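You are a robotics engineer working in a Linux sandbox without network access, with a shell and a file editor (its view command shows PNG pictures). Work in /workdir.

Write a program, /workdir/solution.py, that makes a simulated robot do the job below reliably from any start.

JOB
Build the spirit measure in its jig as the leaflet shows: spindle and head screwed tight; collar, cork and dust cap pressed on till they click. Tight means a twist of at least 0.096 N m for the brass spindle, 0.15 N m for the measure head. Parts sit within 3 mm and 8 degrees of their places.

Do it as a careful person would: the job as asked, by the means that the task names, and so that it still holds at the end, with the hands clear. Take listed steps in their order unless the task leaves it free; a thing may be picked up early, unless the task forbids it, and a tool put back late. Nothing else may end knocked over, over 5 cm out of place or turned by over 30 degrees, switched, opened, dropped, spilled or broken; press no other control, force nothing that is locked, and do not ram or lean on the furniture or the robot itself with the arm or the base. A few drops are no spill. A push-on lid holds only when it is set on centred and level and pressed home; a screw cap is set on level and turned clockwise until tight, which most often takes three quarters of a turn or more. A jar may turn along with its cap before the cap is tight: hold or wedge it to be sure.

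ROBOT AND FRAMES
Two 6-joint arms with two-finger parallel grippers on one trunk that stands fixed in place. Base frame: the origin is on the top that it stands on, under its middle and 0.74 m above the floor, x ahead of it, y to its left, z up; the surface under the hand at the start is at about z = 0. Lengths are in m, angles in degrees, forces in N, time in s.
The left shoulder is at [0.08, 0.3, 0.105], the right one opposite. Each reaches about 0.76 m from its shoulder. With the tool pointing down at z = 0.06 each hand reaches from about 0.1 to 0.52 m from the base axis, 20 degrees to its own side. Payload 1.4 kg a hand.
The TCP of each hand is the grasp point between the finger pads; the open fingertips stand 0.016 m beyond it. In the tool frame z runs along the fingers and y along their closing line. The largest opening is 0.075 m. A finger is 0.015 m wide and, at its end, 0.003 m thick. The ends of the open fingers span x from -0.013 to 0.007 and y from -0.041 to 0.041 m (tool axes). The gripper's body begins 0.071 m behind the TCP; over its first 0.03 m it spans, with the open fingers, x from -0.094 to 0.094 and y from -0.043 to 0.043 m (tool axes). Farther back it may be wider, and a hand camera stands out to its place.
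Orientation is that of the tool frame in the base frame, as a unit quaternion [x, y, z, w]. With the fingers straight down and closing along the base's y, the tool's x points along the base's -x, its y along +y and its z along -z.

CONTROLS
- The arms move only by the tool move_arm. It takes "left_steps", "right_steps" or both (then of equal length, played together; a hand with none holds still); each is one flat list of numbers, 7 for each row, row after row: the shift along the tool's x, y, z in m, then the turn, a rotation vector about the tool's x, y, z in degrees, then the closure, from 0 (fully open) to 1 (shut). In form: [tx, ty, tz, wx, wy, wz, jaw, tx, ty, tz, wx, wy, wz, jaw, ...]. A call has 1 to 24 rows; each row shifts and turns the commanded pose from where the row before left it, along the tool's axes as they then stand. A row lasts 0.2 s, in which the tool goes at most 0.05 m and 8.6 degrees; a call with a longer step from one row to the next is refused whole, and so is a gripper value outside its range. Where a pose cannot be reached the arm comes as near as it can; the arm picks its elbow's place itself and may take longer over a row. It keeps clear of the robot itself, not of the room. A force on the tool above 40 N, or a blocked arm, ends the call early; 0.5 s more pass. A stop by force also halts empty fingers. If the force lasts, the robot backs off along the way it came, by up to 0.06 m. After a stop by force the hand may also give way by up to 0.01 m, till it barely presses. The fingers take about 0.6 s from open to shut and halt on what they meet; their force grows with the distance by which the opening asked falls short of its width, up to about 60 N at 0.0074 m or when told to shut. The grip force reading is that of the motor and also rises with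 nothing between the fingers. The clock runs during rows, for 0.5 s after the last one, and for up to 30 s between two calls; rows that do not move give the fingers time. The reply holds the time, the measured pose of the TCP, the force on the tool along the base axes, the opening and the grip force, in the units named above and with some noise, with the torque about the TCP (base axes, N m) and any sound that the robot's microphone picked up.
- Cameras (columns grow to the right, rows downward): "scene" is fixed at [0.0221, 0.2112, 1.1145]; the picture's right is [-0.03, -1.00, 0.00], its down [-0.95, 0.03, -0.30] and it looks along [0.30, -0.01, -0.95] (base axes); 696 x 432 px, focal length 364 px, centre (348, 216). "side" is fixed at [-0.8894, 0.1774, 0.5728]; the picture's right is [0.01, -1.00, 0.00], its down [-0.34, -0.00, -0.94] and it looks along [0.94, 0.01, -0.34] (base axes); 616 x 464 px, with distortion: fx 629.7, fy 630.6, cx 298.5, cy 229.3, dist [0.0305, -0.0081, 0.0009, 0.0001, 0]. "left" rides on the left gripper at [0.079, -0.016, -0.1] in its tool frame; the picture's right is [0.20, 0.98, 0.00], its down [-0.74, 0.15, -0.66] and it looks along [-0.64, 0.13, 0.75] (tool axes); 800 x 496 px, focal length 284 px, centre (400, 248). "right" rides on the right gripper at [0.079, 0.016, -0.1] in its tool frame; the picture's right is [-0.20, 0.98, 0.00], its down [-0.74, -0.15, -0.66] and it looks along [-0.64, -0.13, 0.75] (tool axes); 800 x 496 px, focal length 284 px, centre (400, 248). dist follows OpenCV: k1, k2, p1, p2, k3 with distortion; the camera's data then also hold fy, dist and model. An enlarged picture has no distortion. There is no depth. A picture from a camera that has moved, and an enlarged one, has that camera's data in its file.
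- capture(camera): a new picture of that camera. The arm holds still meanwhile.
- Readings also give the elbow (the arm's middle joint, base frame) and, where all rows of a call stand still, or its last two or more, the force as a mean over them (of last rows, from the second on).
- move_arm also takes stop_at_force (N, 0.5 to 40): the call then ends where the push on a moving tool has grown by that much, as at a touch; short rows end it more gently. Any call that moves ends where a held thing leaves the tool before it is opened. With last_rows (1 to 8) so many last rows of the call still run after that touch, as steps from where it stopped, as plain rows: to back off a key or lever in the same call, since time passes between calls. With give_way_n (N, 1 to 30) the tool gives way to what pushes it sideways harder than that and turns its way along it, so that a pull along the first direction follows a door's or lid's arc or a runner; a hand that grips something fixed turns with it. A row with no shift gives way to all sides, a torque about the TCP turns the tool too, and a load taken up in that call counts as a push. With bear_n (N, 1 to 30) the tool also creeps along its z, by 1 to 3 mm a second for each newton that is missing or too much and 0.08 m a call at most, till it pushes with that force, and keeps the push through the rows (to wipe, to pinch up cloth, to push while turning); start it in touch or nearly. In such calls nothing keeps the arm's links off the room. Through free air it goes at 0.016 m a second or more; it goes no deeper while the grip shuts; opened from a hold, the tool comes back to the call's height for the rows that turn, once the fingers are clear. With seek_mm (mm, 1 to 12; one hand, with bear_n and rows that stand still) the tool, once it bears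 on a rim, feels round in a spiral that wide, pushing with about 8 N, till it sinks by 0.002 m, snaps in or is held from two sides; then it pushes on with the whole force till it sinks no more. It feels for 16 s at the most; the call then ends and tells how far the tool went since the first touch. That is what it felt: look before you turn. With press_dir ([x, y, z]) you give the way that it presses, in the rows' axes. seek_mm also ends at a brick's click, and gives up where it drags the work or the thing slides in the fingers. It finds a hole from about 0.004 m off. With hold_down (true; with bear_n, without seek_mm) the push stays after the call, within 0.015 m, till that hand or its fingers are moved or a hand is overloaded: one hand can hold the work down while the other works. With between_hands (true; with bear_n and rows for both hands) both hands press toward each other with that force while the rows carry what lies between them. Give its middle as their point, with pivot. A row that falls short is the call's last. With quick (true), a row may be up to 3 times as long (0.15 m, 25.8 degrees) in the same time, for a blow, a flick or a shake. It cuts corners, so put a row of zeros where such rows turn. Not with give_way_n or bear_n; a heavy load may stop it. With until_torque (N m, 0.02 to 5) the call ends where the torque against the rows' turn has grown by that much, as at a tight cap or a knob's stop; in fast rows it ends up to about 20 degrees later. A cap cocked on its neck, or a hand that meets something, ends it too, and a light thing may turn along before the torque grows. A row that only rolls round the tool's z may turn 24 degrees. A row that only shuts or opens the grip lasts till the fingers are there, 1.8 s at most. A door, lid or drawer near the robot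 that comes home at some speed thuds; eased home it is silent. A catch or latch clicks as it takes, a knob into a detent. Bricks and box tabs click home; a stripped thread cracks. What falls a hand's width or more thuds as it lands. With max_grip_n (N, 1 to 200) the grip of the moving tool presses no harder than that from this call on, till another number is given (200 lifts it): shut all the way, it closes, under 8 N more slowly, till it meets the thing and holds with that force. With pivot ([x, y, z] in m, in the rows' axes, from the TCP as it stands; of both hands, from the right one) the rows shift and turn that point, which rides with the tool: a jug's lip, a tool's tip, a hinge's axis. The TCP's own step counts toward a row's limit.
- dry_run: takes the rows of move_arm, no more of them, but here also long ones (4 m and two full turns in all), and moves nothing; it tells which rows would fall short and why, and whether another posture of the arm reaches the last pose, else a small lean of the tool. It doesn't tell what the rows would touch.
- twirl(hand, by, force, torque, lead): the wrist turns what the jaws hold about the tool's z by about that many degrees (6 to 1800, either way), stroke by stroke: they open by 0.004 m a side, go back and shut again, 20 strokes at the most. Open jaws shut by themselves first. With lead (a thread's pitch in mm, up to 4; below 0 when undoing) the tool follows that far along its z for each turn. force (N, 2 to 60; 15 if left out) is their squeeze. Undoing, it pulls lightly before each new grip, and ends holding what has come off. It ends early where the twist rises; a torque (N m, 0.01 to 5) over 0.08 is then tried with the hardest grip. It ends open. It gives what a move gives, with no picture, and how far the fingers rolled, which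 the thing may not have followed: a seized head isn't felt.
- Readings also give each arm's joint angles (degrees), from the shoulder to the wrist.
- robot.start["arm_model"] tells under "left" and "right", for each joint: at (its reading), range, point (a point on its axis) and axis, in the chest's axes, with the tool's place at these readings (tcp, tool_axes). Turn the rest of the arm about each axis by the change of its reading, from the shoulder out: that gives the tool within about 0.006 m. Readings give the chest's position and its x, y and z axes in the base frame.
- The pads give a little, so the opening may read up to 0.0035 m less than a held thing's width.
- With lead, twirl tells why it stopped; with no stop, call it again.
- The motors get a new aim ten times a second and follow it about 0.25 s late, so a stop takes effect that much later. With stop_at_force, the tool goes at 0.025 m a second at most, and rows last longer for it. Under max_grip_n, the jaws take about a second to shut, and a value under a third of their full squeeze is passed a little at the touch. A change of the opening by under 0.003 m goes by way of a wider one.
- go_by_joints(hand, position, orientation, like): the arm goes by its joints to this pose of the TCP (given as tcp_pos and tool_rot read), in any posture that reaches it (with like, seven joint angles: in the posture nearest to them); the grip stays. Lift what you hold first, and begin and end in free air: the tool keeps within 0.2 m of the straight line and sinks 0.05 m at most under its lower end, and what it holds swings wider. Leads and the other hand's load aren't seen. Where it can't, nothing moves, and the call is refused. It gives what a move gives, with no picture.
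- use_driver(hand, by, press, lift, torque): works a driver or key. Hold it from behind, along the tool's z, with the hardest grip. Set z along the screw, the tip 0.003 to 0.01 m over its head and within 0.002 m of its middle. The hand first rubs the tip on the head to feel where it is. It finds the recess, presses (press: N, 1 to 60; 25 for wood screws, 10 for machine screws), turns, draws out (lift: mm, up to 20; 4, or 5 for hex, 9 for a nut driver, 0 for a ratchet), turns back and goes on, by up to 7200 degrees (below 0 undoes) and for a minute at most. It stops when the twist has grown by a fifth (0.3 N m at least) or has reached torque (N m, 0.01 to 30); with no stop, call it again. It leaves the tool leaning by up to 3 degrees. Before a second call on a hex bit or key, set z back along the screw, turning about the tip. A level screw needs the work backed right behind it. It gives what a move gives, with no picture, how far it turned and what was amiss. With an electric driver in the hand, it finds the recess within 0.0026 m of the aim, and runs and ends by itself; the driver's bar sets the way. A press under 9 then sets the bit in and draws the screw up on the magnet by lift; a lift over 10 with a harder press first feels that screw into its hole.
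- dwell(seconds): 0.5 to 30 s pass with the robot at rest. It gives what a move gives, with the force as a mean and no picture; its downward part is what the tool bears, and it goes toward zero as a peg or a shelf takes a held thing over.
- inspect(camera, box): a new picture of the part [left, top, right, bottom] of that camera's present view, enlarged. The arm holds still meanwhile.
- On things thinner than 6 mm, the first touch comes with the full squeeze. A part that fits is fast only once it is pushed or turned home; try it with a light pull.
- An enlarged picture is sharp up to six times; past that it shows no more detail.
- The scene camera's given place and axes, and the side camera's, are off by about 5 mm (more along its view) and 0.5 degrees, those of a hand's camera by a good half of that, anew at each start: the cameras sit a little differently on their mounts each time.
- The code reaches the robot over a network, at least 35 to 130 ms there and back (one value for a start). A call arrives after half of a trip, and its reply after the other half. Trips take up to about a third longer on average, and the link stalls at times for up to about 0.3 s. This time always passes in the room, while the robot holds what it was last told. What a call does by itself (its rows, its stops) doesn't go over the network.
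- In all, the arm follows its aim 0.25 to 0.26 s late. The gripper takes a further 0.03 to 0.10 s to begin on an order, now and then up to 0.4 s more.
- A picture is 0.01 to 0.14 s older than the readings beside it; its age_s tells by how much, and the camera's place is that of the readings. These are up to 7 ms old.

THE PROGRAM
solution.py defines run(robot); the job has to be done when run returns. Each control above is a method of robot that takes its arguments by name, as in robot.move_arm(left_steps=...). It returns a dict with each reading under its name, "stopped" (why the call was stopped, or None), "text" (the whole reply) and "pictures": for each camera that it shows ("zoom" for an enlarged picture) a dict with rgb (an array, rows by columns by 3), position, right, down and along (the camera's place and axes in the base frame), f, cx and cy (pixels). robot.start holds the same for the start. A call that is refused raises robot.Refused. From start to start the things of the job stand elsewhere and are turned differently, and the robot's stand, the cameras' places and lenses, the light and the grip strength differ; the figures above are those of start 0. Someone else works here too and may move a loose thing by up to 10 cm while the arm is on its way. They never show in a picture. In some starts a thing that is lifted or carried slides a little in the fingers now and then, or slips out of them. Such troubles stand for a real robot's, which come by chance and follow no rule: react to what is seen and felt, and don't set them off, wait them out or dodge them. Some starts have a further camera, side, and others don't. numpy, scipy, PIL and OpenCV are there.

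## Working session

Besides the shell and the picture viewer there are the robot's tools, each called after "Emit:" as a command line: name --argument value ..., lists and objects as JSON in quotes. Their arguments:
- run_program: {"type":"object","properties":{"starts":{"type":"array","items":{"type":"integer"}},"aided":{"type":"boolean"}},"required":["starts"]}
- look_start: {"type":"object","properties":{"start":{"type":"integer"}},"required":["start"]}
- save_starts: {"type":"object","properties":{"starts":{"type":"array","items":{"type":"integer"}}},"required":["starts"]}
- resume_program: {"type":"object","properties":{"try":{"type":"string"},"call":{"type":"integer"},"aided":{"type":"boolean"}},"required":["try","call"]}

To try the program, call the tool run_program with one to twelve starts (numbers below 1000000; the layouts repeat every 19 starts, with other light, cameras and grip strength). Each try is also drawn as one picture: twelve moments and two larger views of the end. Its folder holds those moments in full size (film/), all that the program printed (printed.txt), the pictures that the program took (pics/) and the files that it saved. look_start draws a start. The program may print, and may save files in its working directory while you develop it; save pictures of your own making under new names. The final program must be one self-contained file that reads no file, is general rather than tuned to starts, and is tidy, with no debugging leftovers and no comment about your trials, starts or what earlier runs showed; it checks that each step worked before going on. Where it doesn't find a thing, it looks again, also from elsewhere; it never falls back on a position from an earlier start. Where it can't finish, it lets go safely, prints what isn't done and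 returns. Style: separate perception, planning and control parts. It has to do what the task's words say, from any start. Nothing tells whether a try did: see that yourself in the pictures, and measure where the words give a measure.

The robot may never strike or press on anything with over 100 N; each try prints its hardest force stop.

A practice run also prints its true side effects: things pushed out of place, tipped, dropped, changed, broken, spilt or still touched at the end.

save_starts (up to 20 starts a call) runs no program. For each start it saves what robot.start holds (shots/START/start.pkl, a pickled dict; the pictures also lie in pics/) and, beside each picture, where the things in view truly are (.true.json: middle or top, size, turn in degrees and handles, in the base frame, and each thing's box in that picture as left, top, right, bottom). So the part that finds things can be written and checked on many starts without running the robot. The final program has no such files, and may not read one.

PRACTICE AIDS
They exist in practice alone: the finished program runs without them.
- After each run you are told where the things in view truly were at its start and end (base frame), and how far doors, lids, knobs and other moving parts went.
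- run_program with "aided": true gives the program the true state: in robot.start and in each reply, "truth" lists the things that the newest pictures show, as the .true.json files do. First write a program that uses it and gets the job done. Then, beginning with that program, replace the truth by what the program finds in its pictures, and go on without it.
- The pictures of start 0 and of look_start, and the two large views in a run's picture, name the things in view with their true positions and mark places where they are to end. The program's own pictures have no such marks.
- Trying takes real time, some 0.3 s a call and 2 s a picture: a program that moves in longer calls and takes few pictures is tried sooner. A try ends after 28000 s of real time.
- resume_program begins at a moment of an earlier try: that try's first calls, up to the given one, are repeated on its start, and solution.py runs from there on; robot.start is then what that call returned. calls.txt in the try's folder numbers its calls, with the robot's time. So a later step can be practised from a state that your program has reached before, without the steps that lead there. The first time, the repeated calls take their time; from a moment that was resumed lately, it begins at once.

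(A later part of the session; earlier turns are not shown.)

```bash
cd /workdir; wc -l sol/*.py; cat tmp/dev.py; cat tmp/run_d.py; cat mk.sh; cat tmp/nv.sh
```

```text
   101 sol/a_base.py
   127 sol/b_shapes.py
   268 sol/c_things.py
   189 sol/d_edges.py
   161 sol/e_find.py
   102 sol/f_jig.py
    60 sol/f_parts.py
    79 sol/g_calib.py
   301 sol/h_plan.py
   188 sol/i_carry.py
   299 sol/j_arm.py
   183 sol/l_survey.py
    94 sol/m_eyes.py
    74 sol/n_hands.py
   332 sol/o_fitter.py
   155 sol/p_builder.py
  2713 total

import pickle, time
np.set_printoptions(precision=2, suppress=True, linewidth=220)
LOG = []; TEXT = []; DATA = []; ROBOT = [None]; CLOCK = [0.0]
def fmt(a):
    if isinstance(a, (float, np.floating)): return '%.2f' % a
    return str(a)
def note(*words, view=None, bodies=(), others=()):
    line = '%5.0f ' % CLOCK[0] + ' '.join(fmt(w) for w in words)
    if view is not None:
        im = view.rgb.clip(0, 255).astype(np.uint8)
        LOG.append(dict(text=line, jpg=cv2.imencode('.webp', im, [cv2.IMWRITE_WEBP_QUALITY, 101])[1], f=view.focal, c=view.centre, pose=view.pose, bodies=[(describe(s), p) for s, p in bodies], others=[(describe(s), p) for s, p in others]))
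        line = '[%d] ' % (len(LOG) - 1) + line
    TEXT.append(line)
def describe(s):
    for n, t in SHAPES.items():
        if t is s: return n
    if isinstance(s, Group): return ('Group', [(describe(a), p) for a, p in s.bodies])
    if isinstance(s, Fingers): return (type(s).__name__, s.half * 2)
    return (type(s).__name__,)
class Spy:
    def __init__(s, robot): s._r = robot; s.start = robot.start; s.Refused = robot.Refused; s.truth = {t['name']: t for t in robot.start.get('truth', [])}; s.n = 0; ROBOT[0] = s
    def __getattr__(s, name):
        def call(**k):
            r = getattr(s._r, name)(**k); s.n += 1
            CLOCK[0] = r.get('time_s', CLOCK[0])
            s.truth.update({t['name']: t for t in r.get('truth', [])})
            extra = [l for l in r['text'].split('\n') if l and not l.startswith(('left_', 'right_', 'time_s', 'chest')) and 'joints allow' not in l and 'stops so far' not in l] if name not in ('inspect', 'capture') else []
            if extra or r.get('stopped'): note('  call', s.n, name, str(r.get('stopped'))[:80], [e[:110] for e in extra if not e.startswith('stopped')])
            return r
        return call
def save():
    pickle.dump(LOG, open('log.pkl', 'wb')); pickle.dump(DATA, open('data.pkl', 'wb')); open('notes.txt', 'w').write('\n'.join(TEXT) + '\n')
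WORLD = {}; OVER = {}
def TRUE(name, fresh=False):
    if not ROBOT[0].truth: return
    if fresh: ROBOT[0].capture(camera='scene')
    t = ROBOT[0].truth.get(name)
    if t: note('   true', name, t['foot_top_z'], 'yaw', t['yaw'], 'tilt', t['tilt'], t['centre'][:2])
def SEEN(sight, found, room):
    T = ROBOT[0].truth; words = []
    for n, f in found.items():
        e = np.linalg.norm((f.pose - room.loose[n])[:2, 3]) * 1000 if n in room.loose else -np.linalg.norm(f.pose[:2, 3] - T[n]['centre'][:2]) * 1000 if n in T else -1
        words.append('%s %.2f/%.0f%s' % (n.split()[0 if 'seal' in n else 1], f.merit, e, '!!' if abs(e) > 25 else ''))
    note('seen:', ', '.join(words), '' if room.rest is not None else 'NO REST', view=sight.view, bodies=[(SHAPES[n], f.pose) for n, f in found.items()])
    LOG[-1]['seen'] = np.packbits(sight.seen > 0); LOG[-1]['truth'] = dict(T)
def TROUBLE(name, failure):
    TRUE(name, True); CHECKPOINT('trouble')
def CHECKPOINT(label, extra=None):
    room, arms = WORLD['room'], WORLD['arms']
    plain = lambda o, skip: {k: v for k, v in o.__dict__.items() if k not in skip}
    state = dict(n=ROBOT[0].n, cal=room.calibration.__dict__, room=plain(room, ['calibration']), more=WORLD.get('more', lambda: None)(),
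                 arms={h: (plain(a, ['robot', 'room', 'calibration', 'friction', 'load', '_reading', '_lens']), a.friction.__dict__, a.load and (describe(a.load[0]), a.load[1]),
                           {k: v for k, v in a._lens.items() if k != 'rgb'}) for h, a in arms.items()})
    WORLD.setdefault('ck', {})[ROBOT[0].n] = pickle.dumps(state)
    pickle.dump(WORLD['ck'], open('ck.pkl', 'wb')); note('checkpoint', label, 'call', ROBOT[0].n)
def restore(robot, run, n):
    state = pickle.loads(pickle.load(open('/workdir/runs/%s/ck.pkl' % run, 'rb'))[n])
    room = Room(Calibration()); room.calibration.__dict__.update(state['cal']); room.__dict__.update(state['room']); arms = {}
    for h, (d, f, load, lens) in state['arms'].items():
        a = arms[h] = Arm.__new__(Arm); a.__dict__.update(d); a.robot, a.room, a.calibration = robot, room, room.calibration
        a.friction = Friction(h); a.friction.__dict__.update(f); a.load = load and (SHAPES[load[0]], load[1]); a._reading = robot.start
        a._lens = dict(lens, rgb=np.zeros((496, 800, 3), np.uint8))
    robot.n = n
    return room, arms, state
def restore_builder(robot, run, n):
    room, arms, state = restore(robot, run, n)
    b = Builder.__new__(Builder); b.room, b.arms = room, arms; b.lookout = Lookout(robot, room, arms); b.inspector = Inspector(room); b.handler = Handler(room, b.inspector)
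    b.hands, hand, b.lookout.scene_error = state['more']; b.arm = arms.get(hand); watch(b)
    return b
def watch(b):
    WORLD.update(room=b.room, arms=b.arms, more=lambda: (b.hands, b.arm and b.arm.hand, b.lookout.scene_error))

def run(robot):
    robot = Spy(robot)
    try:
        builder = Builder(robot); watch(builder); builder.run()
    finally:
        save()
#!/bin/sh
# usage: mk.sh extra files...   builds a development solution.py
cd /workdir; cat sol/[a-y]_*.py tmp/dev.py "$@" > solution.py; python -c "import ast;ast.parse(open('solution.py').read())"
#!/bin/sh
# usage: nv.sh run 'from pattern'
sed -n "/$2/,\$p" runs/$1/notes.txt | grep -v 'check \|guide\|stack \|line \|checkpoint' | awk '/ lag /{l=$0; sub(/.*lag/,"",l); sub(/\].*/,"]",l); next} /stroke|over [0-9]+ tw/{sub(/ w .*/,""); printf "%s lag%s\n",$0,l; next} /shut h/{next} /(dip|lean|seen|lower|press [0-9]+|eased) h/{sub(/\] \[.*/,"]"); print; next} {print}' | cut -c1-170
```

```bash
cd /workdir; free -m; nproc; cat /sys/fs/cgroup/memory.max 2>/dev/null; cat /sys/fs/cgroup/memory.events 2>/dev/null; cat sol/a_base.py sol/b_shapes.py sol/c_things.py
```

```text
               total        used        free      shared  buff/cache   available
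Mem:            3984         362        3282          13         569        3622
Swap:              0           0           0
2
"""Builds the spirit measure in its jig.

The file has four parts: what is known of the things and the robot, perception, planning and
control. Lengths are in metres and angles in radians unless a name or a comment says otherwise.
"""
import re
from contextlib import suppress
from dataclasses import dataclass

import cv2
import numpy as np
from scipy.linalg import block_diag
from scipy.optimize import least_squares, linear_sum_assignment
from scipy.spatial.transform import Rotation

MM = 1e-3
DEG = np.pi / 180
UP = np.array([0.0, 0.0, 1.0])


class Failure(Exception):
    """A step that did not work."""


class Stopped(Failure):
    """The robot has ended a move early."""


class Dropped(Failure):
    """The held part has left the fingers."""


# ======================================================================================
# Geometry
# ======================================================================================

def rot_x(a):
    c, s = np.cos(a), np.sin(a)
    return np.array([[1, 0, 0], [0, c, -s], [0, s, c]])


def rot_y(a):
    c, s = np.cos(a), np.sin(a)
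    return np.array([[c, 0, s], [0, 1, 0], [-s, 0, c]])


def rot_z(a):
    c, s = np.cos(a), np.sin(a)
    return np.array([[c, -s, 0], [s, c, 0], [0, 0, 1]])


def frame(rotation=None, position=(0, 0, 0)):
    pose = np.eye(4)
    if rotation is not None:
        pose[:3, :3] = rotation
    pose[:3, 3] = position
    return pose


def upright(position, yaw=0.0):
    return frame(rot_z(yaw), position)


def inverse(pose):
    back = pose[:3, :3].T
    return frame(back, -back @ pose[:3, 3])


def apply(pose, points):
    return np.asarray(points) @ pose[:3, :3].T + pose[:3, 3]


def shifted(pose, shift):
    return frame(pose[:3, :3], pose[:3, 3] + shift)


def twist(x):
    """The pose made of a shift x[:3] and a rotation vector x[3:]."""
    return frame(cv2.Rodrigues(np.array(x[3:6], float))[0], x[:3])


def untwist(pose):
    return np.r_[pose[:3, 3], Rotation.from_matrix(pose[:3, :3]).as_rotvec()]


def unit(v):
    return v / np.maximum(np.linalg.norm(v, axis=-1, keepdims=True), 1e-12)


def wrap(angle, period=2 * np.pi):
    return (angle + period / 2) % period - period / 2


def yaw_of(pose):
    return np.arctan2(pose[1, 0], pose[0, 0])


def lean_of(pose):
    """The angle between a pose's z and the vertical."""
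    return np.arccos(np.clip(pose[2, 2], -1, 1))


class Shape:
    """A solid of revolution about z with an optional cross bar along x.

    The profile lists (radius, height, material of the face that follows) in mm, from the middle
    of the foot outward, up and back in. The bar is (half length, half width, bottom, top) in mm.
    creases numbers those corners of the profile that show as lines within one material, and
    roughness tells by how many mm the outline in a picture may lie outside or inside the profile's.
    """
    CELL = 0.1 * MM

    def __init__(self, profile, bar=None, creases=(), roughness=0.1):
        self.corners = np.array([p[:2] for p in profile], float) * MM
        self.materials = [p[2] for p in profile]
        self.creases, self.roughness = creases, roughness * MM
        self.bar = None if bar is None else np.array(bar, float) * MM
        self.radius, self.height = self.corners.max(0)
        self.extent = self.radius if bar is None else self.bar[0]
        if bar is not None:
            x, y, bottom, top = self.bar
            self._bar_body = Prism([(x, y, bottom), (-x, y, bottom), (-x, -y, bottom), (x, -y, bottom)],
                                   UP * (top - bottom))
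        along = unit(np.roll(self.corners, -1, 0) - self.corners)
        self.normals = np.stack([along[:, 1], -along[:, 0]], 1)
        cells = np.round(self.corners / self.CELL).astype(np.int32) + [0, 4]
        solid = np.zeros((cells[:, 1].max() + 5, cells[:, 0].max() + 5), np.uint8)
        cv2.fillPoly(solid, [cells], 1)
        self.core = cv2.erode(solid, np.ones((5, 5), np.uint8)) > 0

    def width_above(self, height):
        """The greatest diameter from that height up."""
        rows = self.core[int(height / self.CELL) + 4:]
        return 2 * (np.flatnonzero(rows.any(0)).max() + 2) * self.CELL

    def skin(self, count=60):
        """Points spread evenly just under the surface, and the material at each."""
        steps = np.roll(self.corners, -1, 0) - self.corners
        areas = np.r_[0, np.cumsum(np.linalg.norm(steps, axis=1) * (2 * self.corners + steps)[:, 0] + 1e-12)]
        share, face = np.modf(np.interp((np.arange(count) + 0.5) / count * areas[-1], areas, np.arange(len(areas))))
        face, phi = face.astype(int), np.arange(count) * 2.4
        r, z = (self.corners[face] + steps[face] * share[:, None] - self.normals[face] * 0.9 * MM).T
        points, materials = np.stack([r * np.cos(phi), r * np.sin(phi), z], 1), np.array(self.materials)[face]
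        if self.bar is not None:
            along = np.outer(np.linspace(-0.95, 0.95, count // 2), [self.extent, 0, 0]) + UP * self.bar[2:].mean()
            points, materials = np.vstack([points, along]), np.r_[materials, materials[:1].repeat(len(along))]
        return points, materials

    def contains(self, points):
        rows = np.clip(points[..., 2] / self.CELL + 4.5, 0, self.core.shape[0] - 1).astype(int)
        radii = np.hypot(points[..., 0], points[..., 1]) / self.CELL + 0.5
        inside = self.core[rows, np.minimum(radii, self.core.shape[1] - 1).astype(int)]
        if self.bar is not None:
            half_length, half_width, bottom, top = self.bar + np.array([-1, -1, 1, -1]) * 0.2 * MM
            inside |= ((abs(points[..., 0]) < half_length) & (abs(points[..., 1]) < half_width)
                       & (points[..., 2] > bottom) & (points[..., 2] < top))
        return inside

    def outline(self, eye, spacing=1.0 * MM):
        """Points of the contours seen from the eye, with their tangents and outward directions."""
        pieces = self._rims(eye, spacing) + self._limbs(eye, spacing)
        if self.bar is not None:
            pieces += self._bar_body.edges(eye, 1.5 * spacing)
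        return [np.vstack(column) for column in zip(*pieces)]

    def _rims(self, eye, spacing):
        pieces = []
        for i, (r, z) in enumerate(self.corners):
            before, after = self.normals[i - 1], self.normals[i]
            if r < 1 * MM:
                continue
            phi = np.linspace(0, 2 * np.pi, int(2 * np.pi * r / spacing), endpoint=False)
            out = np.stack([np.cos(phi), np.sin(phi), 0 * phi], 1)
            points = out * r + UP * z
            facing = [((out * n[0] + UP * n[1]) * unit(eye - points)).sum(1) for n in (before, after)]
            convex = before[0] * after[1] - before[1] * after[0] > 0.01
            keep = convex & (facing[0] * facing[1] < 0)
            if self.materials[i - 1] != self.materials[i] or i in self.creases:
                keep |= (facing[0] > 0.1) & (facing[1] > 0.1)
            mean = before + after
            pieces.append((points[keep], np.cross(UP, out)[keep], (out * mean[0] + UP * mean[1])[keep]))
        return pieces

    def _limbs(self, eye, spacing):
        pieces = []
        for a, b, (nr, nz) in zip(self.corners, np.roll(self.corners, -1, 0), self.normals):
            count = int(np.linalg.norm(b - a) / spacing)
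            if nr < 0.8 or count < 2:
                continue
            cosine = (a[0] - nz * (eye[2] - a[1]) / nr) / max(np.hypot(eye[0], eye[1]), 1e-6)
            if abs(cosine) >= 1:
                continue
            for side in (-1, 1):
                phi = np.arctan2(eye[1], eye[0]) + side * np.arccos(cosine)
                out = np.array([np.cos(phi), np.sin(phi), 0])
                pieces.append(segment(out * a[0] + UP * a[1], out * b[0] + UP * b[1], out, count))
        return pieces


def segment(a, b, outward, count):
    """Evenly spread outline points between a and b."""
    t = (np.arange(count)[:, None] + 0.5) / count
    return a + (b - a) * t, np.tile(unit(b - a), (count, 1)), np.tile(outward, (count, 1))


class Prism:
    """A convex polygon swept along a vector."""

    def __init__(self, polygon, sweep):
        polygon = np.array(polygon, float)
        count, middle = len(polygon), polygon.mean(0) + sweep / 2
        following = np.roll(polygon, -1, 0)
        sides = unit(np.cross(following - polygon, sweep))
        sides *= np.sign(((polygon - middle) * sides).sum(1))[:, None]
        ends = np.tile(unit(sweep), (count, 1))
        self.starts = np.vstack([polygon, polygon + sweep, polygon])
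        self.ends = np.vstack([following, following + sweep, polygon + sweep])
        self.normals = np.stack([np.vstack([sides, sides, sides]), np.vstack([-ends, ends, np.roll(sides, 1, 0)])])

    def edges(self, eye, spacing, creases=False):
        """The edges of its silhouette, and with creases also those between two faces in view."""
        facing = (self.normals * unit(eye - self.starts)).sum(2)
        keep = (facing.prod(0) < 0) | (creases & (facing.min(0) > 0.15))
        pieces = []
        for a, b, outward in zip(self.starts[keep], self.ends[keep], self.normals.sum(0)[keep]):
            pieces.append(segment(a + 0.12 * (b - a), b - 0.12 * (b - a), outward,
                                  max(1, int(np.linalg.norm(b - a) / spacing))))
        return pieces

def ring(material, inner, outer, height, bevel, inner_bevel):
    return Shape([(r, z, material) for r, z in (
        (inner + inner_bevel, 0), (outer - bevel, 0), (outer, bevel), (outer, height - bevel),
        (outer - bevel, height), (inner + inner_bevel, height), (inner, height - inner_bevel),
        (inner, inner_bevel))])


def faces(material, *corners):
    return [(r, z, material) for r, z in corners]


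SHAPES = {
    'push bar': Shape(faces('black', (0, 0), (11.2, 0), (12, .8), (12, 13.2), (11.2, 14))
                      + faces('steel', (6.5, 14), (6.5, 39.3), (5.8, 40), (2.9, 40), (2.9, 48.2), (2.1, 49), (0, 49)),
                      bar=(46, 5, 0, 8)),
    'return spring': Shape(faces('steel', (8, .2), (8.6, .2), (9.4, 1.2), (9.4, 16.8), (8.6, 17.8), (8, 17.8),
                                 (7.2, 16.8), (7.2, 1.2)), roughness=0.35),
    'chrome housing': Shape(faces('chrome', (7.1, 0), (23, 0), (24, 1), (24, 6.6), (24, 19.85), (22.85, 21), (21.65, 21),
                                  (20.65, 20), (20.65, 7.9), (8.1, 7.9), (7.1, 6.9)), creases=(3, 4, 6, 7, 8, 9, 10)),
    'brass spindle': Shape(faces('brass', (0, 0), (8.2, 0), (9, .8), (9, 9.2), (8.2, 10), (6, 10), (6, 43.2),
                                 (5.2, 44), (2.9, 44), (2.9, 52.2), (2.1, 53), (0, 53))),
    'red seal': ring('red', 14, 20, 5, .7, 1.2),
    'sight tube': ring('glass', 17.6, 20, 34, .7, .2),
    'green seal': ring('green', 6.7, 20, 5, .8, 1.1),
    'measure head': Shape(faces('black', (0, 0), (21.2, 0), (22, .8), (22, 11.2), (21.2, 12), (9, 12), (9, 23.4),
                                (8.2, 24.2), (6.5, 24.2), (6.5, 51.6), (5.9, 52.2))
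                          + faces('steel', (5, 52.2), (5, 61.4), (4.4, 62), (0, 62))),
    'copper collar': ring('copper', 9.65, 19, 12, 1, .9),
    'tapered cork': Shape(faces('cork', (7.1, 0), (11.4, 0), (12, .6), (10, 27.4), (9.4, 28), (7.1, 28))),
    'dust cap': Shape(faces('yellow', (0, 0), (7.4, 0), (8, .6), (8, 13.2), (7.2, 14), (0, 14))),
}
SEALS = ('red seal', 'green seal')
REST_HALF, REST_HEIGHT = np.array([77, 32]) * MM, 12 * MM


@dataclass(frozen=True)
class Step:
    """How one part goes into the jig. Heights are those of its foot over the table, in mm."""
    action: str
    guide: str            # the part whose axis it follows
    entry: float          # where it first meets a close fit
    depth: float          # how far below that it has surely gone in
    seat: float
    grip: float           # the fingertips' height over its foot
    tilts: tuple          # of the tool, in degrees, best first
    turns: float = 0.0    # from the start of its thread to its seat
    twist: float = 0.0    # that makes it tight, in N m
    squeeze: float = 0.0  # for screwing it in or pressing it on, in N


STEPS = {
    'push bar': Step('set', 'jig', 31.3, 5, 20, 18, (10, 0, 20)),
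    'return spring': Step('set', 'push bar', 60, 5, 34, 4, (10, 0, 20)),
    'chrome housing': Step('set', 'push bar', 60, 4.5, 52, 5, (10, 0, 20)),
    'brass spindle': Step('screw', 'push bar', 69, 1.5, 60, 22, (12, 5, 20), 6, 0.096, 60),
    'red seal': Step('let in', 'chrome housing', 73, 0, 60, 1.0, (10, 20, 0)),
    'sight tube': Step('set', 'chrome housing', 73, 4.5, 64.6, 14, (10, 0, 20)),
    'green seal': Step('set', 'brass spindle', 104, 2.8, 98.6, 1.0, (10, 20, 0)),
    'measure head': Step('screw', 'brass spindle', 113, 2.8, 104.7, 3.5, (12, 18, 6, 24, 30), 3, 0.15, 40),
    'copper collar': Step('press', 'measure head', 128.7, 5, 117.5, 3.5, (12, 18, 24, 30), squeeze=38),
    'tapered cork': Step('press', 'measure head', 156.7, 5, 129.5, 5, (12, 18, 24, 30), squeeze=38),
    'dust cap': Step('press', 'measure head', 166.7, 4.5, 157.5, 4, (12, 18, 24, 30), squeeze=38),
}
PITCH = 1 * MM


class Jig:
    """The jig: a rounded plate with four bolts, and a block with four lugs and the pin on it."""
    roughness = 0.05 * MM
    HALF = np.array([65, 40]) * MM
    THICKNESS = 6 * MM
    ROUNDING = 1.9 * MM
    BOLT = np.array([55.1, 30.05, 9.1]) * MM
    BOLT_RADIUS = 5.1 * MM
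    BLOCK = np.array([42, 15, 20.25]) * MM
    LUG_X = np.array([27.15, 36.85]) * MM
    LUG_Y = np.array([5.6, 7.3, 11.85]) * MM
    LUG_Z = np.array([27.5, 30]) * MM
    PIN = np.array([4, 2.8, 30.1, 31.25]) * MM
    TOP = 31 * MM

    def __init__(self, near_edges=False):
        """The plate's near edges merge with its shadow, so they are left out unless asked for."""
        self.near_edges, level = near_edges, self.BLOCK[2]
        corners = [np.array([x, y, 1]) for x in (-1, 1) for y in (-1, 1)]
        hexagon = np.array([rot_z(k * np.pi / 3)[:, 0] for k in range(6)]) * self.BOLT_RADIUS
        self.bolts = [Prism(hexagon + self.BOLT * c, UP * (self.THICKNESS - self.BOLT[2])) for c in corners]
        (inner, bevel, outer), (shoulder, top) = self.LUG_Y, self.LUG_Z
        section = np.array([(self.LUG_X[0], y, z) for y, z in (
            (inner, level), (outer, level), (outer, top), (bevel, top), (inner, shoulder))])
        self.lugs = [Prism(section * c, c * [np.ptp(self.LUG_X), 0, 0]) for c in corners]
        radius, tip, shoulder, top = self.PIN / MM
        self.pin = Shape(faces('steel', (0, level / MM), (radius, level / MM), (radius, shoulder), (tip, top), (0, top)))

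    def contains(self, points):
        x, y, z = np.moveaxis(points, -1, 0)
        x, y, margin = abs(x), abs(y), 0.3 * MM
        block = (x < self.BLOCK[0]) & (y < self.BLOCK[1]) & (z < self.BLOCK[2] - margin)
        lug = ((x > self.LUG_X[0] + margin) & (x < self.LUG_X[1] - margin) & (y < self.LUG_Y[2] - margin)
               & (z < self.LUG_Z[1] - margin) & (y - margin > np.interp(z, self.LUG_Z, self.LUG_Y[:2])))
        return block | lug | self.pin.contains(points)

    def outline(self, eye, spacing=1.0 * MM):
        pieces = [self.pin.outline(eye, 0.6 * spacing)]
        for k in range(4):
            out = rot_z(k * np.pi / 2)[:, 0]
            along, distance, half = np.cross(UP, out), self.HALF[k % 2], self.HALF[1 - k % 2] - 3 * MM
            near = eye @ out > distance
            core = out * (distance - self.ROUNDING) + UP * (self.ROUNDING if near else self.THICKNESS - self.ROUNDING)
            normal = unit(np.cross(along, eye - core))
            normal *= np.sign(normal @ out)
            middle = core + normal * self.ROUNDING
            if self.near_edges or not near:
                pieces.append(segment(middle - along * half, middle + along * half, normal, int(half / spacing)))
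        for bolt in self.bolts:
            pieces += bolt.edges(eye, 1.5 * spacing)
        for lug in self.lugs:
            pieces += lug.edges(eye, 2.0 * spacing, creases=True)
        return [np.vstack(column) for column in zip(*pieces)]


class Fingers:
    """The two finger blades in the tool frame, for a given opening."""
    EDGE = 6.5 * MM
    TIP = 14.5 * MM
    BACK = np.array([0, 27.1, 45, 58, 67, 72, 82]) * MM
    WIDTH = np.array([13.6, 36.5, 52, 75, 108, 108, 108]) * MM
    THICKNESS = np.array([3.03, 7.75, 15.2, 20.6, 24.3, 26.4, 30]) * MM

    def __init__(self, opening):
        self.half = opening / 2

    def contains(self, points, margin=0.8 * MM):
        back, across, out = self.TIP - points[..., 2], self.EDGE - points[..., 0], abs(points[..., 1]) - self.half
        return ((back > -margin) & (across > -margin) & (out > -margin)
                & (across < np.interp(back, self.BACK, self.WIDTH) + 3 * margin)
                & (out < np.interp(back, self.BACK, self.THICKNESS) + margin))


class FingerEdges(Fingers):
    """Those edges of the blades that the hand's own camera sees against the room."""
    roughness = 0.01 * MM

    def contains(self, points, margin=0.0):
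        return np.zeros(points.shape[:-1], bool)

    def outline(self, eye, spacing=1.0 * MM):
        pieces = []
        for side in (-1, 1):
            def point(across, out, back):
                return np.array([self.EDGE - across, side * (self.half + out), self.TIP - back])
            outward = np.array([0, side, 0.0])
            ridge = [point(0, self.THICKNESS[k], self.BACK[k]) for k in range(3)]
            heel = point(self.WIDTH[0], 0, 0)
            pieces += [segment(ridge[0], ridge[1], outward, 20), segment(ridge[1], ridge[2], outward, 14),
                       segment(heel, point(43 * MM, 1.3 * MM, 35 * MM), -outward, 20),
                       segment(point(3 * MM, 0, 0), point(11 * MM, 0, 0), -outward, 8),
                       segment(point(0, 0.8 * MM, 0), point(0, 2.2 * MM, 0), UP, 4)]
        return [np.vstack(column) for column in zip(*pieces)]


class Group:
    """Several (shape, pose) bodies taken as one rigid body."""
    roughness = 0.05 * MM
    bar = None

    def __init__(self, bodies):
        self.bodies = list(bodies)

    def contains(self, points):
        return np.any([shape.contains(apply(inverse(pose), points)) for shape, pose in self.bodies], 0)

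    def outline(self, eye, spacing=1.0 * MM):
        pieces = []
        for shape, pose in self.bodies:
            points, tangents, outward = shape.outline(apply(inverse(pose), eye), spacing)
            pieces.append((apply(pose, points), tangents @ pose[:3, :3].T, outward @ pose[:3, :3].T))
        return [np.vstack(column) for column in zip(*pieces)]


# ======================================================================================
# The arms' kinematics. Joints: yaw, shoulder, elbow, wrist pitch, wrist yaw, roll.
# ======================================================================================

SIDES = {'left': 1.0, 'right': -1.0}
LINKS = np.array([[0.02, 0, 0], [0, 0, 0.264], [-0.06, 0, 0.245], [0, 0, 0.0736], [0, 0, 0], [0.044, 0, 0.1667]])
TURNS = (rot_z, rot_y, rot_y, rot_y, rot_x, rot_z)
AXES = (2, 1, 1, 1, 0, 2)
LOWEST = np.array([-143, -83, 26, -84, -84, -113]) * DEG
HIGHEST = np.array([143, 113, 170, 84, 84, 113]) * DEG
MASSES = np.array([0, 1.24, 0.85, 0.46, 0.35, 0.9])
MASS_CENTRES = np.array([[0, 0, 0], [0, 0, 0.13], [-0.055, 0, 0.12], [-0.02, 0, 0.06], [0, 0, 0], [0.01, 0, 0.08]])
STIFFNESS = np.array([80, 80, 80, 10, 10, 10.0])
FULL_OPENING = 75 * MM
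FINGERTIP = 16 * MM


def arm_base(hand):
    return np.array([0.06, 0.3 * SIDES[hand], 0.105])


def tool_pose(position, heading, tilt):
    """A pose whose fingers close level and lean from straight down toward the heading."""
    return frame(rot_z(heading) @ rot_y(np.pi - tilt), position)


def heading_and_tilt(pose):
    heading = np.arctan2(-pose[0, 1], pose[1, 1])
    return heading, np.arctan2(pose[:3, 2] @ rot_z(heading)[:, 0], -pose[2, 2])


class Chain:
    """An arm at given joint angles: its joints' places and axes, and the tool's pose."""

    def __init__(self, hand, joints):
        rotation, point = np.eye(3), arm_base(hand)
        self.points, self.axes, self.centres = np.zeros((3, 6, 3))
        for k in range(6):
            rotation = rotation @ TURNS[k](joints[k])
            self.points[k], self.axes[k] = point, rotation[:, AXES[k]]
            self.centres[k] = point + rotation @ MASS_CENTRES[k]
            point = point + rotation @ LINKS[k]
        self.tool = frame(rotation, point)

    def jacobian(self, point=None):
        point = self.tool[:3, 3] if point is None else point
        return np.hstack([np.cross(self.axes, point - self.points), self.axes]).T

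    def gravity_torques(self):
        mass = np.cumsum(MASSES[::-1])[::-1, None]
        moment = np.cumsum((MASSES[:, None] * self.centres)[::-1], 0)[::-1]
        return (np.cross(moment - mass * self.points, -9.81 * UP) * self.axes).sum(1)


def joints_for(hand, pose):
    """The joint angles that put the tool at the pose, or None if it is too far or too near."""
    wrist = pose[:3, 3] - pose[:3, :3] @ LINKS[5] - arm_base(hand)
    yaw = np.arctan2(wrist[1], wrist[0])
    turn = rot_z(-yaw) @ pose[:3, :3]
    pitch = np.arctan2(turn[0, 2], turn[2, 2]) % (2 * np.pi)
    x = np.hypot(wrist[0], wrist[1]) - LINKS[0, 0] - LINKS[3, 2] * np.sin(pitch)
    z = wrist[2] - LINKS[3, 2] * np.cos(pitch)
    upper, fore = LINKS[1, 2], np.linalg.norm(LINKS[2])
    cosine = (x * x + z * z - upper ** 2 - fore ** 2) / (2 * upper * fore)
    if abs(cosine) > 1:
        return None
    bend = np.arccos(cosine)
    shoulder = np.arctan2(x, z) - np.arctan2(fore * np.sin(bend), upper + fore * cosine)
    elbow = bend + np.arctan2(-LINKS[2, 0], LINKS[2, 2])
    return np.array([yaw, shoulder, elbow, pitch - shoulder - elbow, -np.arcsin(turn[1, 2]),
                     np.arctan2(turn[1, 0], turn[1, 1])])


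def read_pose(hand, reading):
    return frame(Rotation.from_quat(reading[hand + '_tool_rot']).as_matrix(), reading[hand + '_tcp_pos'])


def read_joints(hand, reading):
    """The motors' angles, sharpened by the tool pose that is read along with them."""
    q, side = np.radians(reading[hand + '_joint angles']), SIDES[hand]
    joints = np.array([-side * q[0], q[1], q[3], q[4], -side * (q[5] - np.pi / 2), -side * q[6]])
    chain, pose = Chain(hand, joints), read_pose(hand, reading)
    weights = np.repeat([1 / (0.1 * MM), 1 / 6e-4], 3)
    miss = np.r_[pose[:3, 3] - chain.tool[:3, 3], untwist(pose @ inverse(chain.tool))[3:]]
    system = np.vstack([chain.jacobian() * weights[:, None], np.eye(6) / 5e-4])
    return joints + np.linalg.lstsq(system, np.r_[miss * weights, np.zeros(6)], rcond=None)[0]
```

```bash
cd /workdir; cat sol/d_edges.py sol/e_find.py sol/f_jig.py
```

```text
# ======================================================================================
# Perception
# ======================================================================================

def camera_pose(picture):
    u, _, v = np.linalg.svd(np.stack([picture['right'], picture['down'], picture['along']], 1))
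    return frame(u @ v, picture['position'])


class View:
    """A picture together with the best known pose of its camera."""

    def __init__(self, picture, pose=None):
        self.rgb = np.asarray(picture['rgb'], np.float32)
        self.focal = picture['f']
        self.centre = np.array([picture['cx'], picture['cy']], float)
        self.size = np.array(self.rgb.shape[1::-1])
        self.pose = camera_pose(picture) if pose is None else pose
        self._tensors, self._gate = {}, 1.0

    def showing(self, image):
        """The same view with another picture in it."""
        return View(dict(rgb=image, f=self.focal, cx=self.centre[0], cy=self.centre[1]), self.pose)

    def gated(self, mask):
        """The same view with only those edges that lie in the mask."""
        view = self.showing(self.rgb)
        view._gate = mask.astype(np.float32)[..., None]
        return view

    @property
    def eye(self):
        return self.pose[:3, 3]

    def depths(self, points):
        return (points - self.eye) @ self.pose[:3, 2]

    def pixels(self, points):
        local = (points - self.eye) @ self.pose[:3, :3]
        return local[..., :2] / np.maximum(local[..., 2:], 1e-6) * self.focal + self.centre

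    def rays(self, pixels):
        flat = (pixels - self.centre) / self.focal
        return np.concatenate([flat, np.ones_like(flat[..., :1])], -1) @ self.pose[:3, :3].T

    def on_level(self, pixels, height):
        """Where the rays through the pixels meet the level plane at that height."""
        rays = self.rays(pixels)
        return self.eye + rays * (height - self.eye[2]) / np.minimum(rays[..., 2:], -1e-3)

    def shows(self, pixels, margin=2):
        return ((pixels > margin) & (pixels < self.size - margin)).all(-1)

    def edge_strength(self, pixels, normals, blur):
        """The colour step across lines with the given normals; pixels is (line, sample, 2)."""
        blur = round(max(blur, 0.8), 1)
        if blur not in self._tensors:
            soft = cv2.GaussianBlur(self.rgb, (0, 0), blur)
            gx, gy = (cv2.Sobel(soft, cv2.CV_32F, *d) * blur * 0.3 for d in ((1, 0), (0, 1)))
            self._tensors[blur] = np.dstack([(gx * gx - gy * gy).sum(2), (2 * gx * gy).sum(2)]) * self._gate
        tensor = sample(self._tensors[blur], pixels)
        nx, ny = normals[:, :1], normals[:, 1:]
        return np.sqrt(np.maximum(tensor[..., 0] * (nx * nx - ny * ny) + tensor[..., 1] * 2 * nx * ny, 0))


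def sample(image, pixels):
    """The image's values at an array of (row, column, 2) pixel positions; zero outside it."""
    at = np.clip(pixels - 0.5, -9, 9999).astype(np.float32)
    return cv2.remap(image, at[..., 0], at[..., 1], cv2.INTER_LINEAR)


def unhidden(points, eye, bodies):
    """Which points can be seen from the eye past the bodies, given as (shape, pose) pairs."""
    steps = np.cumsum(np.linspace(0.3 * MM, 1.6 * MM, 120))
    marched = points[:, None] + unit(eye - points)[:, None] * steps[:, None]
    seen = np.ones(len(points), bool)
    for shape, pose in bodies:
        seen[seen] = ~shape.contains(apply(inverse(pose), marched[seen])).any(1)
    return seen


class Outline:
    """The visible contours of a body in a view, and how they move with the body's pose."""

    def __init__(self, view, shape, pose, others):
        points, tangents, outward = shape.outline(apply(inverse(pose), view.eye))
        world = apply(pose, points)
        keep = view.shows(view.pixels(world)) & (view.depths(world) > 0.02)
        keep[keep] = unhidden(world[keep], view.eye, [(shape, pose), *others])
        self.view, self.share = view, keep.mean()
        self.points, self.tangents, self.outward = points[keep], tangents[keep], outward[keep]

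    def at(self, pose):
        """Pixels, outward normals and the pixels' change along these with a twist of the body."""
        view = self.view
        world = apply(pose, self.points)
        pixels = view.pixels(world)
        along = unit(view.pixels(apply(pose, self.points + 0.1 * MM * self.tangents)) - pixels)
        normals = along[:, ::-1] * [-1, 1]
        outward = view.pixels(apply(pose, self.points + 0.1 * MM * self.outward)) - pixels
        normals *= np.where((outward * normals).sum(1) < 0, -1, 1)[:, None]
        slope = np.c_[normals * view.focal, -(normals * (pixels - view.centre)).sum(1)]
        slope = slope / view.depths(world)[:, None] @ view.pose[:3, :3].T @ pose[:3, :3]
        return pixels, normals, np.hstack([slope, np.cross(self.points, slope)])


class Fit:
    """A body's pose, its covariance as a twist, and the share of the outline that lies on edges."""

    def __init__(self, pose, covariance, support, points):
        self.pose, self.covariance, self.support, self.points = pose, covariance, support, points

    @property
    def position(self):
        return self.pose[:3, 3]


def clarity(strength):
    """Edge strength brought to 0..1, so that strong edges do not outvote faint ones."""
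    return strength ** 2 / (strength ** 2 + 14.0 ** 2)


def best_shift(view, pixels, normals, reach, step):
    """The shift in the picture, within reach, that lays the outline on the most edges."""
    line = np.arange(-int(reach / step), int(reach / step) + 1) * step
    shifts = np.stack(np.meshgrid(line, line), -1).reshape(-1, 2)
    strength = view.edge_strength(pixels[:, None] + shifts, normals, 0.7 * step)
    score = np.sqrt(clarity(strength) * np.minimum(strength / 60, 1)).mean(0)
    return shifts[np.argmax(score * (1 - 0.15 * (shifts ** 2).sum(1) / reach ** 2))]


def nearest_edges(view, pixels, normals, reach):
    """For each outline point the offset along its normal to the likeliest edge, and its weight."""
    offsets = np.arange(-np.ceil(reach) - 1, np.ceil(reach) + 1.1, 0.5)
    strength = view.edge_strength(pixels[:, None] + normals[:, None] * offsets[:, None], normals,
                                  1.0 if reach < 6 else 1.5)
    before, at, after = strength[:, :-4], strength[:, 2:-2], strength[:, 4:]
    peak = (at >= strength[:, 1:-3]) & (at > strength[:, 3:-1]) & (at > 4)
    k = np.argmax(peak * np.sqrt(at) * np.exp(-(offsets[2:-2] / reach) ** 2), 1)
    i = np.arange(len(k))
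    before, at, after = before[i, k], at[i, k], after[i, k]
    finer = np.clip(0.5 * (before - after) / np.minimum(before - 2 * at + after, -1e-6), -0.5, 0.5)
    return offsets[2:-2][k] + finer, peak[i, k] * clarity(at)


def covariance_of(spread):
    """A spread is a covariance or a list of standard deviations."""
    return spread if np.ndim(spread) == 2 else np.diag(np.square(spread))


def fit_outline(view, shape, guess, spread, others=(), search=0.0, reach=1.6 * MM, start=None):
    """Moves a body from its guessed pose till its outline lies on the picture's edges.

    spread holds the guess's six standard deviations along and about the body's axes, or their
    covariance. search is how far across the line of sight the whole body is sought from the pose
    where the fit starts, and reach how far each point then looks for its edge.
    """
    spread = covariance_of(spread)
    prior = np.linalg.inv(block_diag(spread, shape.roughness ** 2))
    pose, swelling = guess if start is None else start, 0.0
    scale = view.focal / max(view.depths(pose[:3, 3]), 0.02)
    information, support, outline = prior, 0.0, None
    reaches = ([search] if search else []) + list(np.geomspace(reach, 0.3 * MM, 5 + int(reach / MM / 2)))
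    for stage, reach in enumerate(reaches):
        if stage < 2 or reach > 0.8 * MM:
            outline = Outline(view, shape, pose, others)
        if len(outline.points) < 12:
            return Fit(guess, spread, 0.0, 0)
        pixels, normals, slopes = outline.at(pose)
        pixels, slopes = pixels + normals * swelling * scale, np.c_[slopes, np.full(len(pixels), scale)]
        if search and stage == 0:
            shift = best_shift(view, pixels, normals, reach * scale, max(1.0, reach * scale / 22, 0.4 * MM * scale))
            offsets, weights, reach = normals @ shift, np.ones(len(pixels)), 6 * MM * scale
        else:
            reach = max(reach * scale, 2.0)
            offsets, weights = nearest_edges(view, pixels, normals, reach)
        off_guess, step = np.r_[untwist(inverse(guess) @ pose), swelling], np.zeros(7)
        noise = max(0.3, reach / 5, shape.roughness * scale) ** 2 * max(1.0, len(pixels) / 25)
        if search and stage == 0:
            noise = 1.0
        for tolerance in (reach, reach / 2, reach / 3):
            robust = weights / (1 + ((offsets - slopes @ step) / tolerance) ** 2) ** 2 / noise
            information = slopes.T @ (slopes * robust[:, None]) + prior
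            step = np.linalg.solve(information, slopes.T @ (robust * offsets) - prior @ off_guess)
        pose, swelling = pose @ twist(step[:6]), swelling + step[6]
        near = max(1.0, max(0.25 * MM, 1.3 * shape.roughness) * scale)
        support = np.mean(weights * (abs(offsets - slopes @ step) < near))
    return Fit(pose, np.linalg.inv(information)[:6, :6], support, len(outline.points))

# Colours as log(red / green), log(blue / green) and log brightness, all less the table's: for each
# material one or more rows of three means and three standard deviations.
TABLE_COLOUR = np.array([0.075, -0.15, 5.05])
COLOURS = {
    'table': [(0, 0, 0, .02, .025, .2), (0, 0, -.5, .03, .04, .3)],
    'paper': [(-.02, .09, .2, .02, .025, .18)],
    'blue': [(-.45, .56, -.9, .2, .14, .45)],
    'wood': [(.21, -.19, -.47, .045, .065, .25)],
    'black': [(0, .06, -1.5, .035, .08, .45), (0, .06, -1.1, .03, .07, .45), (-.02, .09, -.45, .025, .05, .35)],
    'steel': [(-.02, .08, -.4, .025, .05, .35)],
    'chrome': [(-.03, .13, -.2, .03, .04, .4), (-.01, .04, -.45, .02, .03, .25)],
    'glass': [(-.125, .09, -.45, .045, .035, .22)],
    'brass': [(.19, -.7, -.68, .06, .26, .33)],
    'yellow': [(.12, -.82, -.53, .04, .3, .37)],
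    'copper': [(.47, -.44, -.76, .12, .17, .38)],
    'cork': [(.14, -.14, -.6, .055, .085, .42)],
    'red': [(.97, 0, -.76, .17, .08, .27)],
    'green': [(-.78, -.42, -.68, .15, .07, .25)],
}


class Sight:
    """A view with, for each pixel that is not blind, how much it looks like each material."""

    def __init__(self, view, blind):
        self.view, self.seen = view, 1 - blind.astype(np.float32)
        light = np.log(cv2.GaussianBlur(view.rgb, (0, 0), 0.7) + 6)
        features = np.dstack([light[..., 0] - light[..., 1], light[..., 2] - light[..., 1], light.mean(2)])
        self.features = features - self._table_colour(features).astype(np.float32)
        self._table = self._density('table')
        soft = cv2.GaussianBlur(view.rgb, (0, 0), 1.0)
        steps = np.linalg.norm([cv2.Sobel(soft, cv2.CV_32F, *d) * 0.3 for d in ((1, 0), (0, 1))], axis=(0, 3))
        self._maps = {'table': self._table / (self._table + 6), 'edge': cv2.dilate(clarity(steps), np.ones((7, 7)))}

    def _table_colour(self, features):
        samples = features[::4, ::4][self.seen[::4, ::4] > 0]
        colour = TABLE_COLOUR
        for width in (.06, .05, .04, .03, .02, .02):
            weights = np.exp(-0.5 * (((samples - colour) / [width, width, .3]) ** 2).sum(1))
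            colour = (weights @ samples + colour) / (weights.sum() + 1)
        return colour

    def _density(self, material):
        total = 0
        for row in np.array(COLOURS[material], np.float32):
            distance = (((self.features - row[:3]) / row[3:]) ** 2).sum(2)
            total = total + (1 + distance / 12) ** -7.5 / (15.7 * row[3:].prod() * len(COLOURS[material]))
        return total

    def shows(self, point):
        return self.view.depths(point) > 0.03 and sample(self.seen, self.view.pixels(point)[None, None]).item() > 0.5

    def likeness(self, material):
        if material not in self._maps:
            density = self._density(material)
            self._maps[material] = density / (density + 0.5 * self._table + 0.1 + 0.003 * density.max())
        return self._maps[material]


def level_grid(half_x, half_y, height, step):
    x, y = np.meshgrid(np.linspace(-half_x, half_x, int(2 * half_x / step) + 1),
                       np.linspace(-half_y, half_y, int(2 * half_y / step) + 1))
    return np.stack([x.ravel(), y.ravel(), np.full(x.size, height)], 1)


def level_border(half_x, half_y, height, step):
    grid = level_grid(half_x, half_y, height, step)
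    return grid[(abs(grid[:, 0]) > half_x - 1e-6) | (abs(grid[:, 1]) > half_y - 1e-6)]


def leaflet_face(across, up):
    """Points of the leaflet's leaning board; across in metres, up as a share of its height."""
    across, up = (a.ravel() for a in np.meshgrid(across, up))
    return np.stack([across, -0.09 + 0.16 * up, 0.26 * up], 1)


# A pattern lists (points, material, weight, level): a point adds weight * (likeness - level).
JIG_PATTERN = [(level_grid(.061, .036, .004, .017), 'blue', 1.0, .5),
               (level_border(.072, .047, .004, .014), 'blue', -0.7, .0),
               (level_border(.08, .055, 0, .02), 'table', 0.7, .6)]
LEAFLET_PATTERN = [(leaflet_face(np.linspace(-.2, .2, 11), np.linspace(.33, .95, 6)), 'paper', 1.0, .3),
                   (leaflet_face(np.linspace(-.2, .06, 8), [.04, .18]), 'paper', 1.0, .3),
                   (leaflet_face([.09, .103, .167, .18], [.06, .13, .2]), 'blue', 2.0, .2),
                   (leaflet_face([-.225, .225], np.linspace(.05, .95, 8)), 'paper', -0.5, .0),
                   (level_grid(.2, 0, 0, .04) + [0, -.107, 0], 'table', 1.5, .6)]
REST_PATTERN = [(np.vstack([level_grid(.072, 0, .01, .006) + [0, side * .011, 0] for side in (-1, 1)]
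                           + [level_grid(0, .027, .004, .006) + [side * .068, 0, 0] for side in (-1, 1)]), 'wood', 1.0, .2),
                (level_border(.085, .04, 0, .012), 'wood', -1.0, .0),
                (level_border(.085, .04, 0, .012), 'table', 0.5, .6)]


def pattern_scores(sight, pattern, places):
    """How well the pattern matches at each (x, y, yaw), as a share of a perfect match."""
    cos, sin = np.cos(places[:, 2:]), np.sin(places[:, 2:])
    scores, perfect = np.zeros(len(places)), 0.0
    for points, material, weight, level in pattern:
        x, y, z = points.T
        perfect += len(points) * max(weight, 0) * (1 - level)
        gain = (sight.likeness(material) - level) * sight.seen * weight
        for k in range(0, len(places), 8000):
            part = slice(k, k + 8000)
            world = np.stack(np.broadcast_arrays(places[part, :1] + cos[part] * x - sin[part] * y,
                                                 places[part, 1:2] + sin[part] * x + cos[part] * y, z), -1)
            scores[part] += sample(gain, sight.view.pixels(world)).sum(1)
    return scores / perfect


def find_pattern(sight, pattern, spots, yaws, step):
    """The best level pose of a pattern near any of the spots, and its score."""
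    if not len(spots):
        return None, 0.0
    places = np.c_[np.repeat(spots[:, :2], len(yaws), 0), np.tile(yaws, len(spots))]
    best = places[np.argmax(pattern_scores(sight, pattern, places))]
    around = np.stack(np.meshgrid(*[np.arange(-2, 3)] * 3), -1).reshape(-1, 3) * [step, step, yaws[1] - yaws[0]]
    for size in (0.5, 0.25, 0.25, 0.12, 0.06):
        places = best + around * size
        scores = pattern_scores(sight, pattern, places)
        best = places[np.argmax(scores)]
    return upright([best[0], best[1], 0], best[2]), scores.max()


def disc(step, around, reach):
    """A grid over a disc of the table."""
    grid = level_grid(reach, reach, 0, step)
    return grid[np.linalg.norm(grid, axis=1) <= reach] + [around[0], around[1], 0]


def spots_showing(sight, material, spots, height, radius):
    """Those spots that have the material within the radius."""
    view, like = sight.view, sight.likeness(material) * sight.seen
    distance = cv2.distanceTransform((like < 0.6).astype(np.uint8), cv2.DIST_L2, 3)
    points = spots + UP * height
    pixels = view.pixels(points)
    keep = view.shows(pixels) & (view.depths(points) > 0.03)
    column, row = pixels[keep].astype(int).T
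    keep[keep] = distance[row, column] <= radius * view.focal / view.depths(points[keep])
    return spots[keep]


def find_jig(sight):
    spots = spots_showing(sight, 'blue', level_grid(0.46, 0.78, 0, 8 * MM) + [0.4, 0, 0], 10 * MM, 8 * MM)
    pose, score = find_pattern(sight, JIG_PATTERN, spots, np.arange(0, 180, 10) * DEG, 8 * MM)
    return pose if score > 0.45 else None


def find_leaflet(sight, jig):
    """The leaflet, which stands off one of the jig's long sides and faces it."""
    found = []
    for away in (jig[:3, 1], -jig[:3, 1]):
        spots = disc(15 * MM, jig[:3, 3] + 0.3 * away, 0.18)
        yaws = np.arctan2(-away[0], away[1]) + np.arange(-25, 26, 5) * DEG
        found.append(find_pattern(sight, LEAFLET_PATTERN, spots, yaws, 15 * MM))
    pose, score = max(found, key=lambda option: option[1])
    return pose if score > 0.3 else None


def find_rest(sight, spots):
    spots = spots_showing(sight, 'wood', spots, 10 * MM, 14 * MM)
    pose, score = find_pattern(sight, REST_PATTERN, spots, np.arange(0, 180, 6) * DEG, 6 * MM)
    return pose if score > 0.25 else None

def fit_jig(view, guess, others, doubt):
    """The jig's pose in a hand camera's view, from a guess that may be off by doubt."""
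    red, _, blue = np.moveaxis(cv2.GaussianBlur(view.rgb, (0, 0), 1.0), 2, 0)
    blueness = np.clip(((blue - red) / (blue + red + 8) + 0.05) / 0.3, 0, 1)
    plate = np.vstack([level_border(*Jig.HALF, z, 0.04) for z in (0, Jig.THICKNESS)])
    coarse, scale = 4, view.focal / view.depths(guess[:3, 3])
    pad = int(doubt * scale / coarse) + 1
    small = cv2.resize(blueness, None, fx=1 / coarse, fy=1 / coarse, interpolation=cv2.INTER_AREA)
    stencil = np.zeros_like(small)
    cv2.fillConvexPoly(stencil, cv2.convexHull((view.pixels(apply(guess, plate)) / coarse).astype(np.int32)), 1)
    match = cv2.matchTemplate(np.pad(small - 0.4, pad), stencil, cv2.TM_CCORR)
    shift = (np.array(cv2.minMaxLoc(match)[3]) - pad) * coarse / scale
    spread = np.repeat([doubt / 2, doubt / 0.6], 3)
    fit = fit_outline(view.showing(np.dstack([blueness * 120] * 3)), Jig(near_edges=True), guess, spread, others,
                      reach=doubt / 4, start=shifted(guess, view.pose[:3, :2] @ shift))
    beside_blue = view.gated(cv2.dilate(blueness, np.ones((5, 5))) > 0.6)
    return fit_outline(beside_blue, Jig(), guess, spread, others, reach=2.0 * MM, start=fit.pose)



def spread_in(axes, body, spread):
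    """The covariance, as a twist of the body, of a spread along and about other axes."""
    turn = np.kron(np.eye(2), body[:3, :3].T @ axes[:3, :3])
    return turn @ covariance_of(spread) @ turn.T


def best_turn(view, shape, pose, others):
    """The pose, turned about its axis so that the cross bar's outline lies on the most edges."""
    outline = Outline(view, shape, pose, others)
    blur = 0.5 * MM * view.focal / view.depths(pose[:3, 3])

    def score(turned):
        pixels, normals, _ = outline.at(turned)
        return clarity(view.edge_strength(pixels[:, None], normals, blur)).sum()
    return max((pose @ frame(rot_z(turn * DEG)) for turn in np.arange(-36, 37, 1.5)), key=score)


def best_fit(view, shape, guess, spread, others, search):
    """The best of a fit that starts at the guess, one that seeks the body around it and one that turns its cross bar."""
    best = fit_outline(view, shape, guess, spread, others)
    if best.support < 0.7:
        sought = fit_outline(view, shape, guess, spread, others, search=search)
        best = sought if sought.support > best.support + 0.05 else best
    if shape.bar is not None and 0 < best.support < 0.7:
        start = best_turn(view, shape, best.pose, others)
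        turned = guess @ frame(rot_z(yaw_of(inverse(guess) @ start)))
        other = fit_outline(view, shape, turned, spread_in(guess, turned, spread), others, start=start)
        best = other if other.support > best.support else best
    return best


def fit_part(view, name, guess, spread, others, search):
    """A part's best fit. The rims of wide parts also fit, less well, at wrong distances, so several are tried."""
    shape = SHAPES[name]
    best = first = best_fit(view, shape, guess, spread, others, search)
    if shape.extent > 15 * MM and 0.15 < first.support < 0.7:
        sight = unit(first.position - view.eye)
        along = np.r_[sight @ guess[:3, :3], 0, 0, 0] * 2.5 * MM
        for farther in np.array([-3, 3, -6, 6]) * MM:
            other = fit_outline(view, shape, guess, spread + np.outer(along, along), others,
                                start=shifted(first.pose, sight * farther))
            if other.support > max(best.support, first.support + 0.08):
                best = other
    return best


def standing_spread(name, doubt):
    """How far off a part that stands on the table or on the rest may be."""
    turn = 0.1 * DEG if SHAPES[name].bar is None else 6 * DEG
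    return np.diag(np.square([doubt, doubt, 2.5 * MM, 0.6 * DEG, 0.6 * DEG, turn]))


def held_spread(name, tool, guess, doubt):
    """How far off a part may be between the fingers, which centre it and leave it free in their plane."""
    spread = spread_in(tool, guess, [doubt, 0.3 * MM, doubt, 0.5 * DEG, doubt / 0.04, 0.7 * DEG])
    if SHAPES[name].bar is not None:
        spread[5, 5] += (3 * DEG) ** 2
    return spread


def fit_held(view, name, tool, held, others, doubt):
    """The pose of a part between the fingers, where it was or farther down if it has slid."""
    guess = tool @ held
    spread = held_spread(name, tool, guess, doubt)
    best = first = fit_part(view, name, guess, spread, others, 4 * doubt)
    sunk = guess[2, 3] - first.position[2] > 1.2 * MM
    if first.support < 0.65 or sunk:
        spread = spread + spread_in(np.eye(4), guess, [0, 0, 6 * MM, 0, 0, 0])
        to_beat = first.support + (-0.02 if sunk else 0.1)
        for slide in np.array([3, 6, 10, 15]) * MM:
            other = fit_outline(view, SHAPES[name], guess, spread, others, 3 * MM, start=shifted(guess, -UP * slide))
            if other.support > to_beat:
                best, to_beat = other, other.support
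    return best


def centred(held, name):
    """A held part's pose once the fingers have drawn its axis into their middle plane."""
    axis = unit(held[:3, 2] * [1, 0, 1])
    turn = twist(np.r_[np.zeros(3), np.cross(held[:3, 2], axis)])
    return frame(turn[:3, :3] @ held[:3, :3], held[:3, 3] * [1, 0, 1])
```

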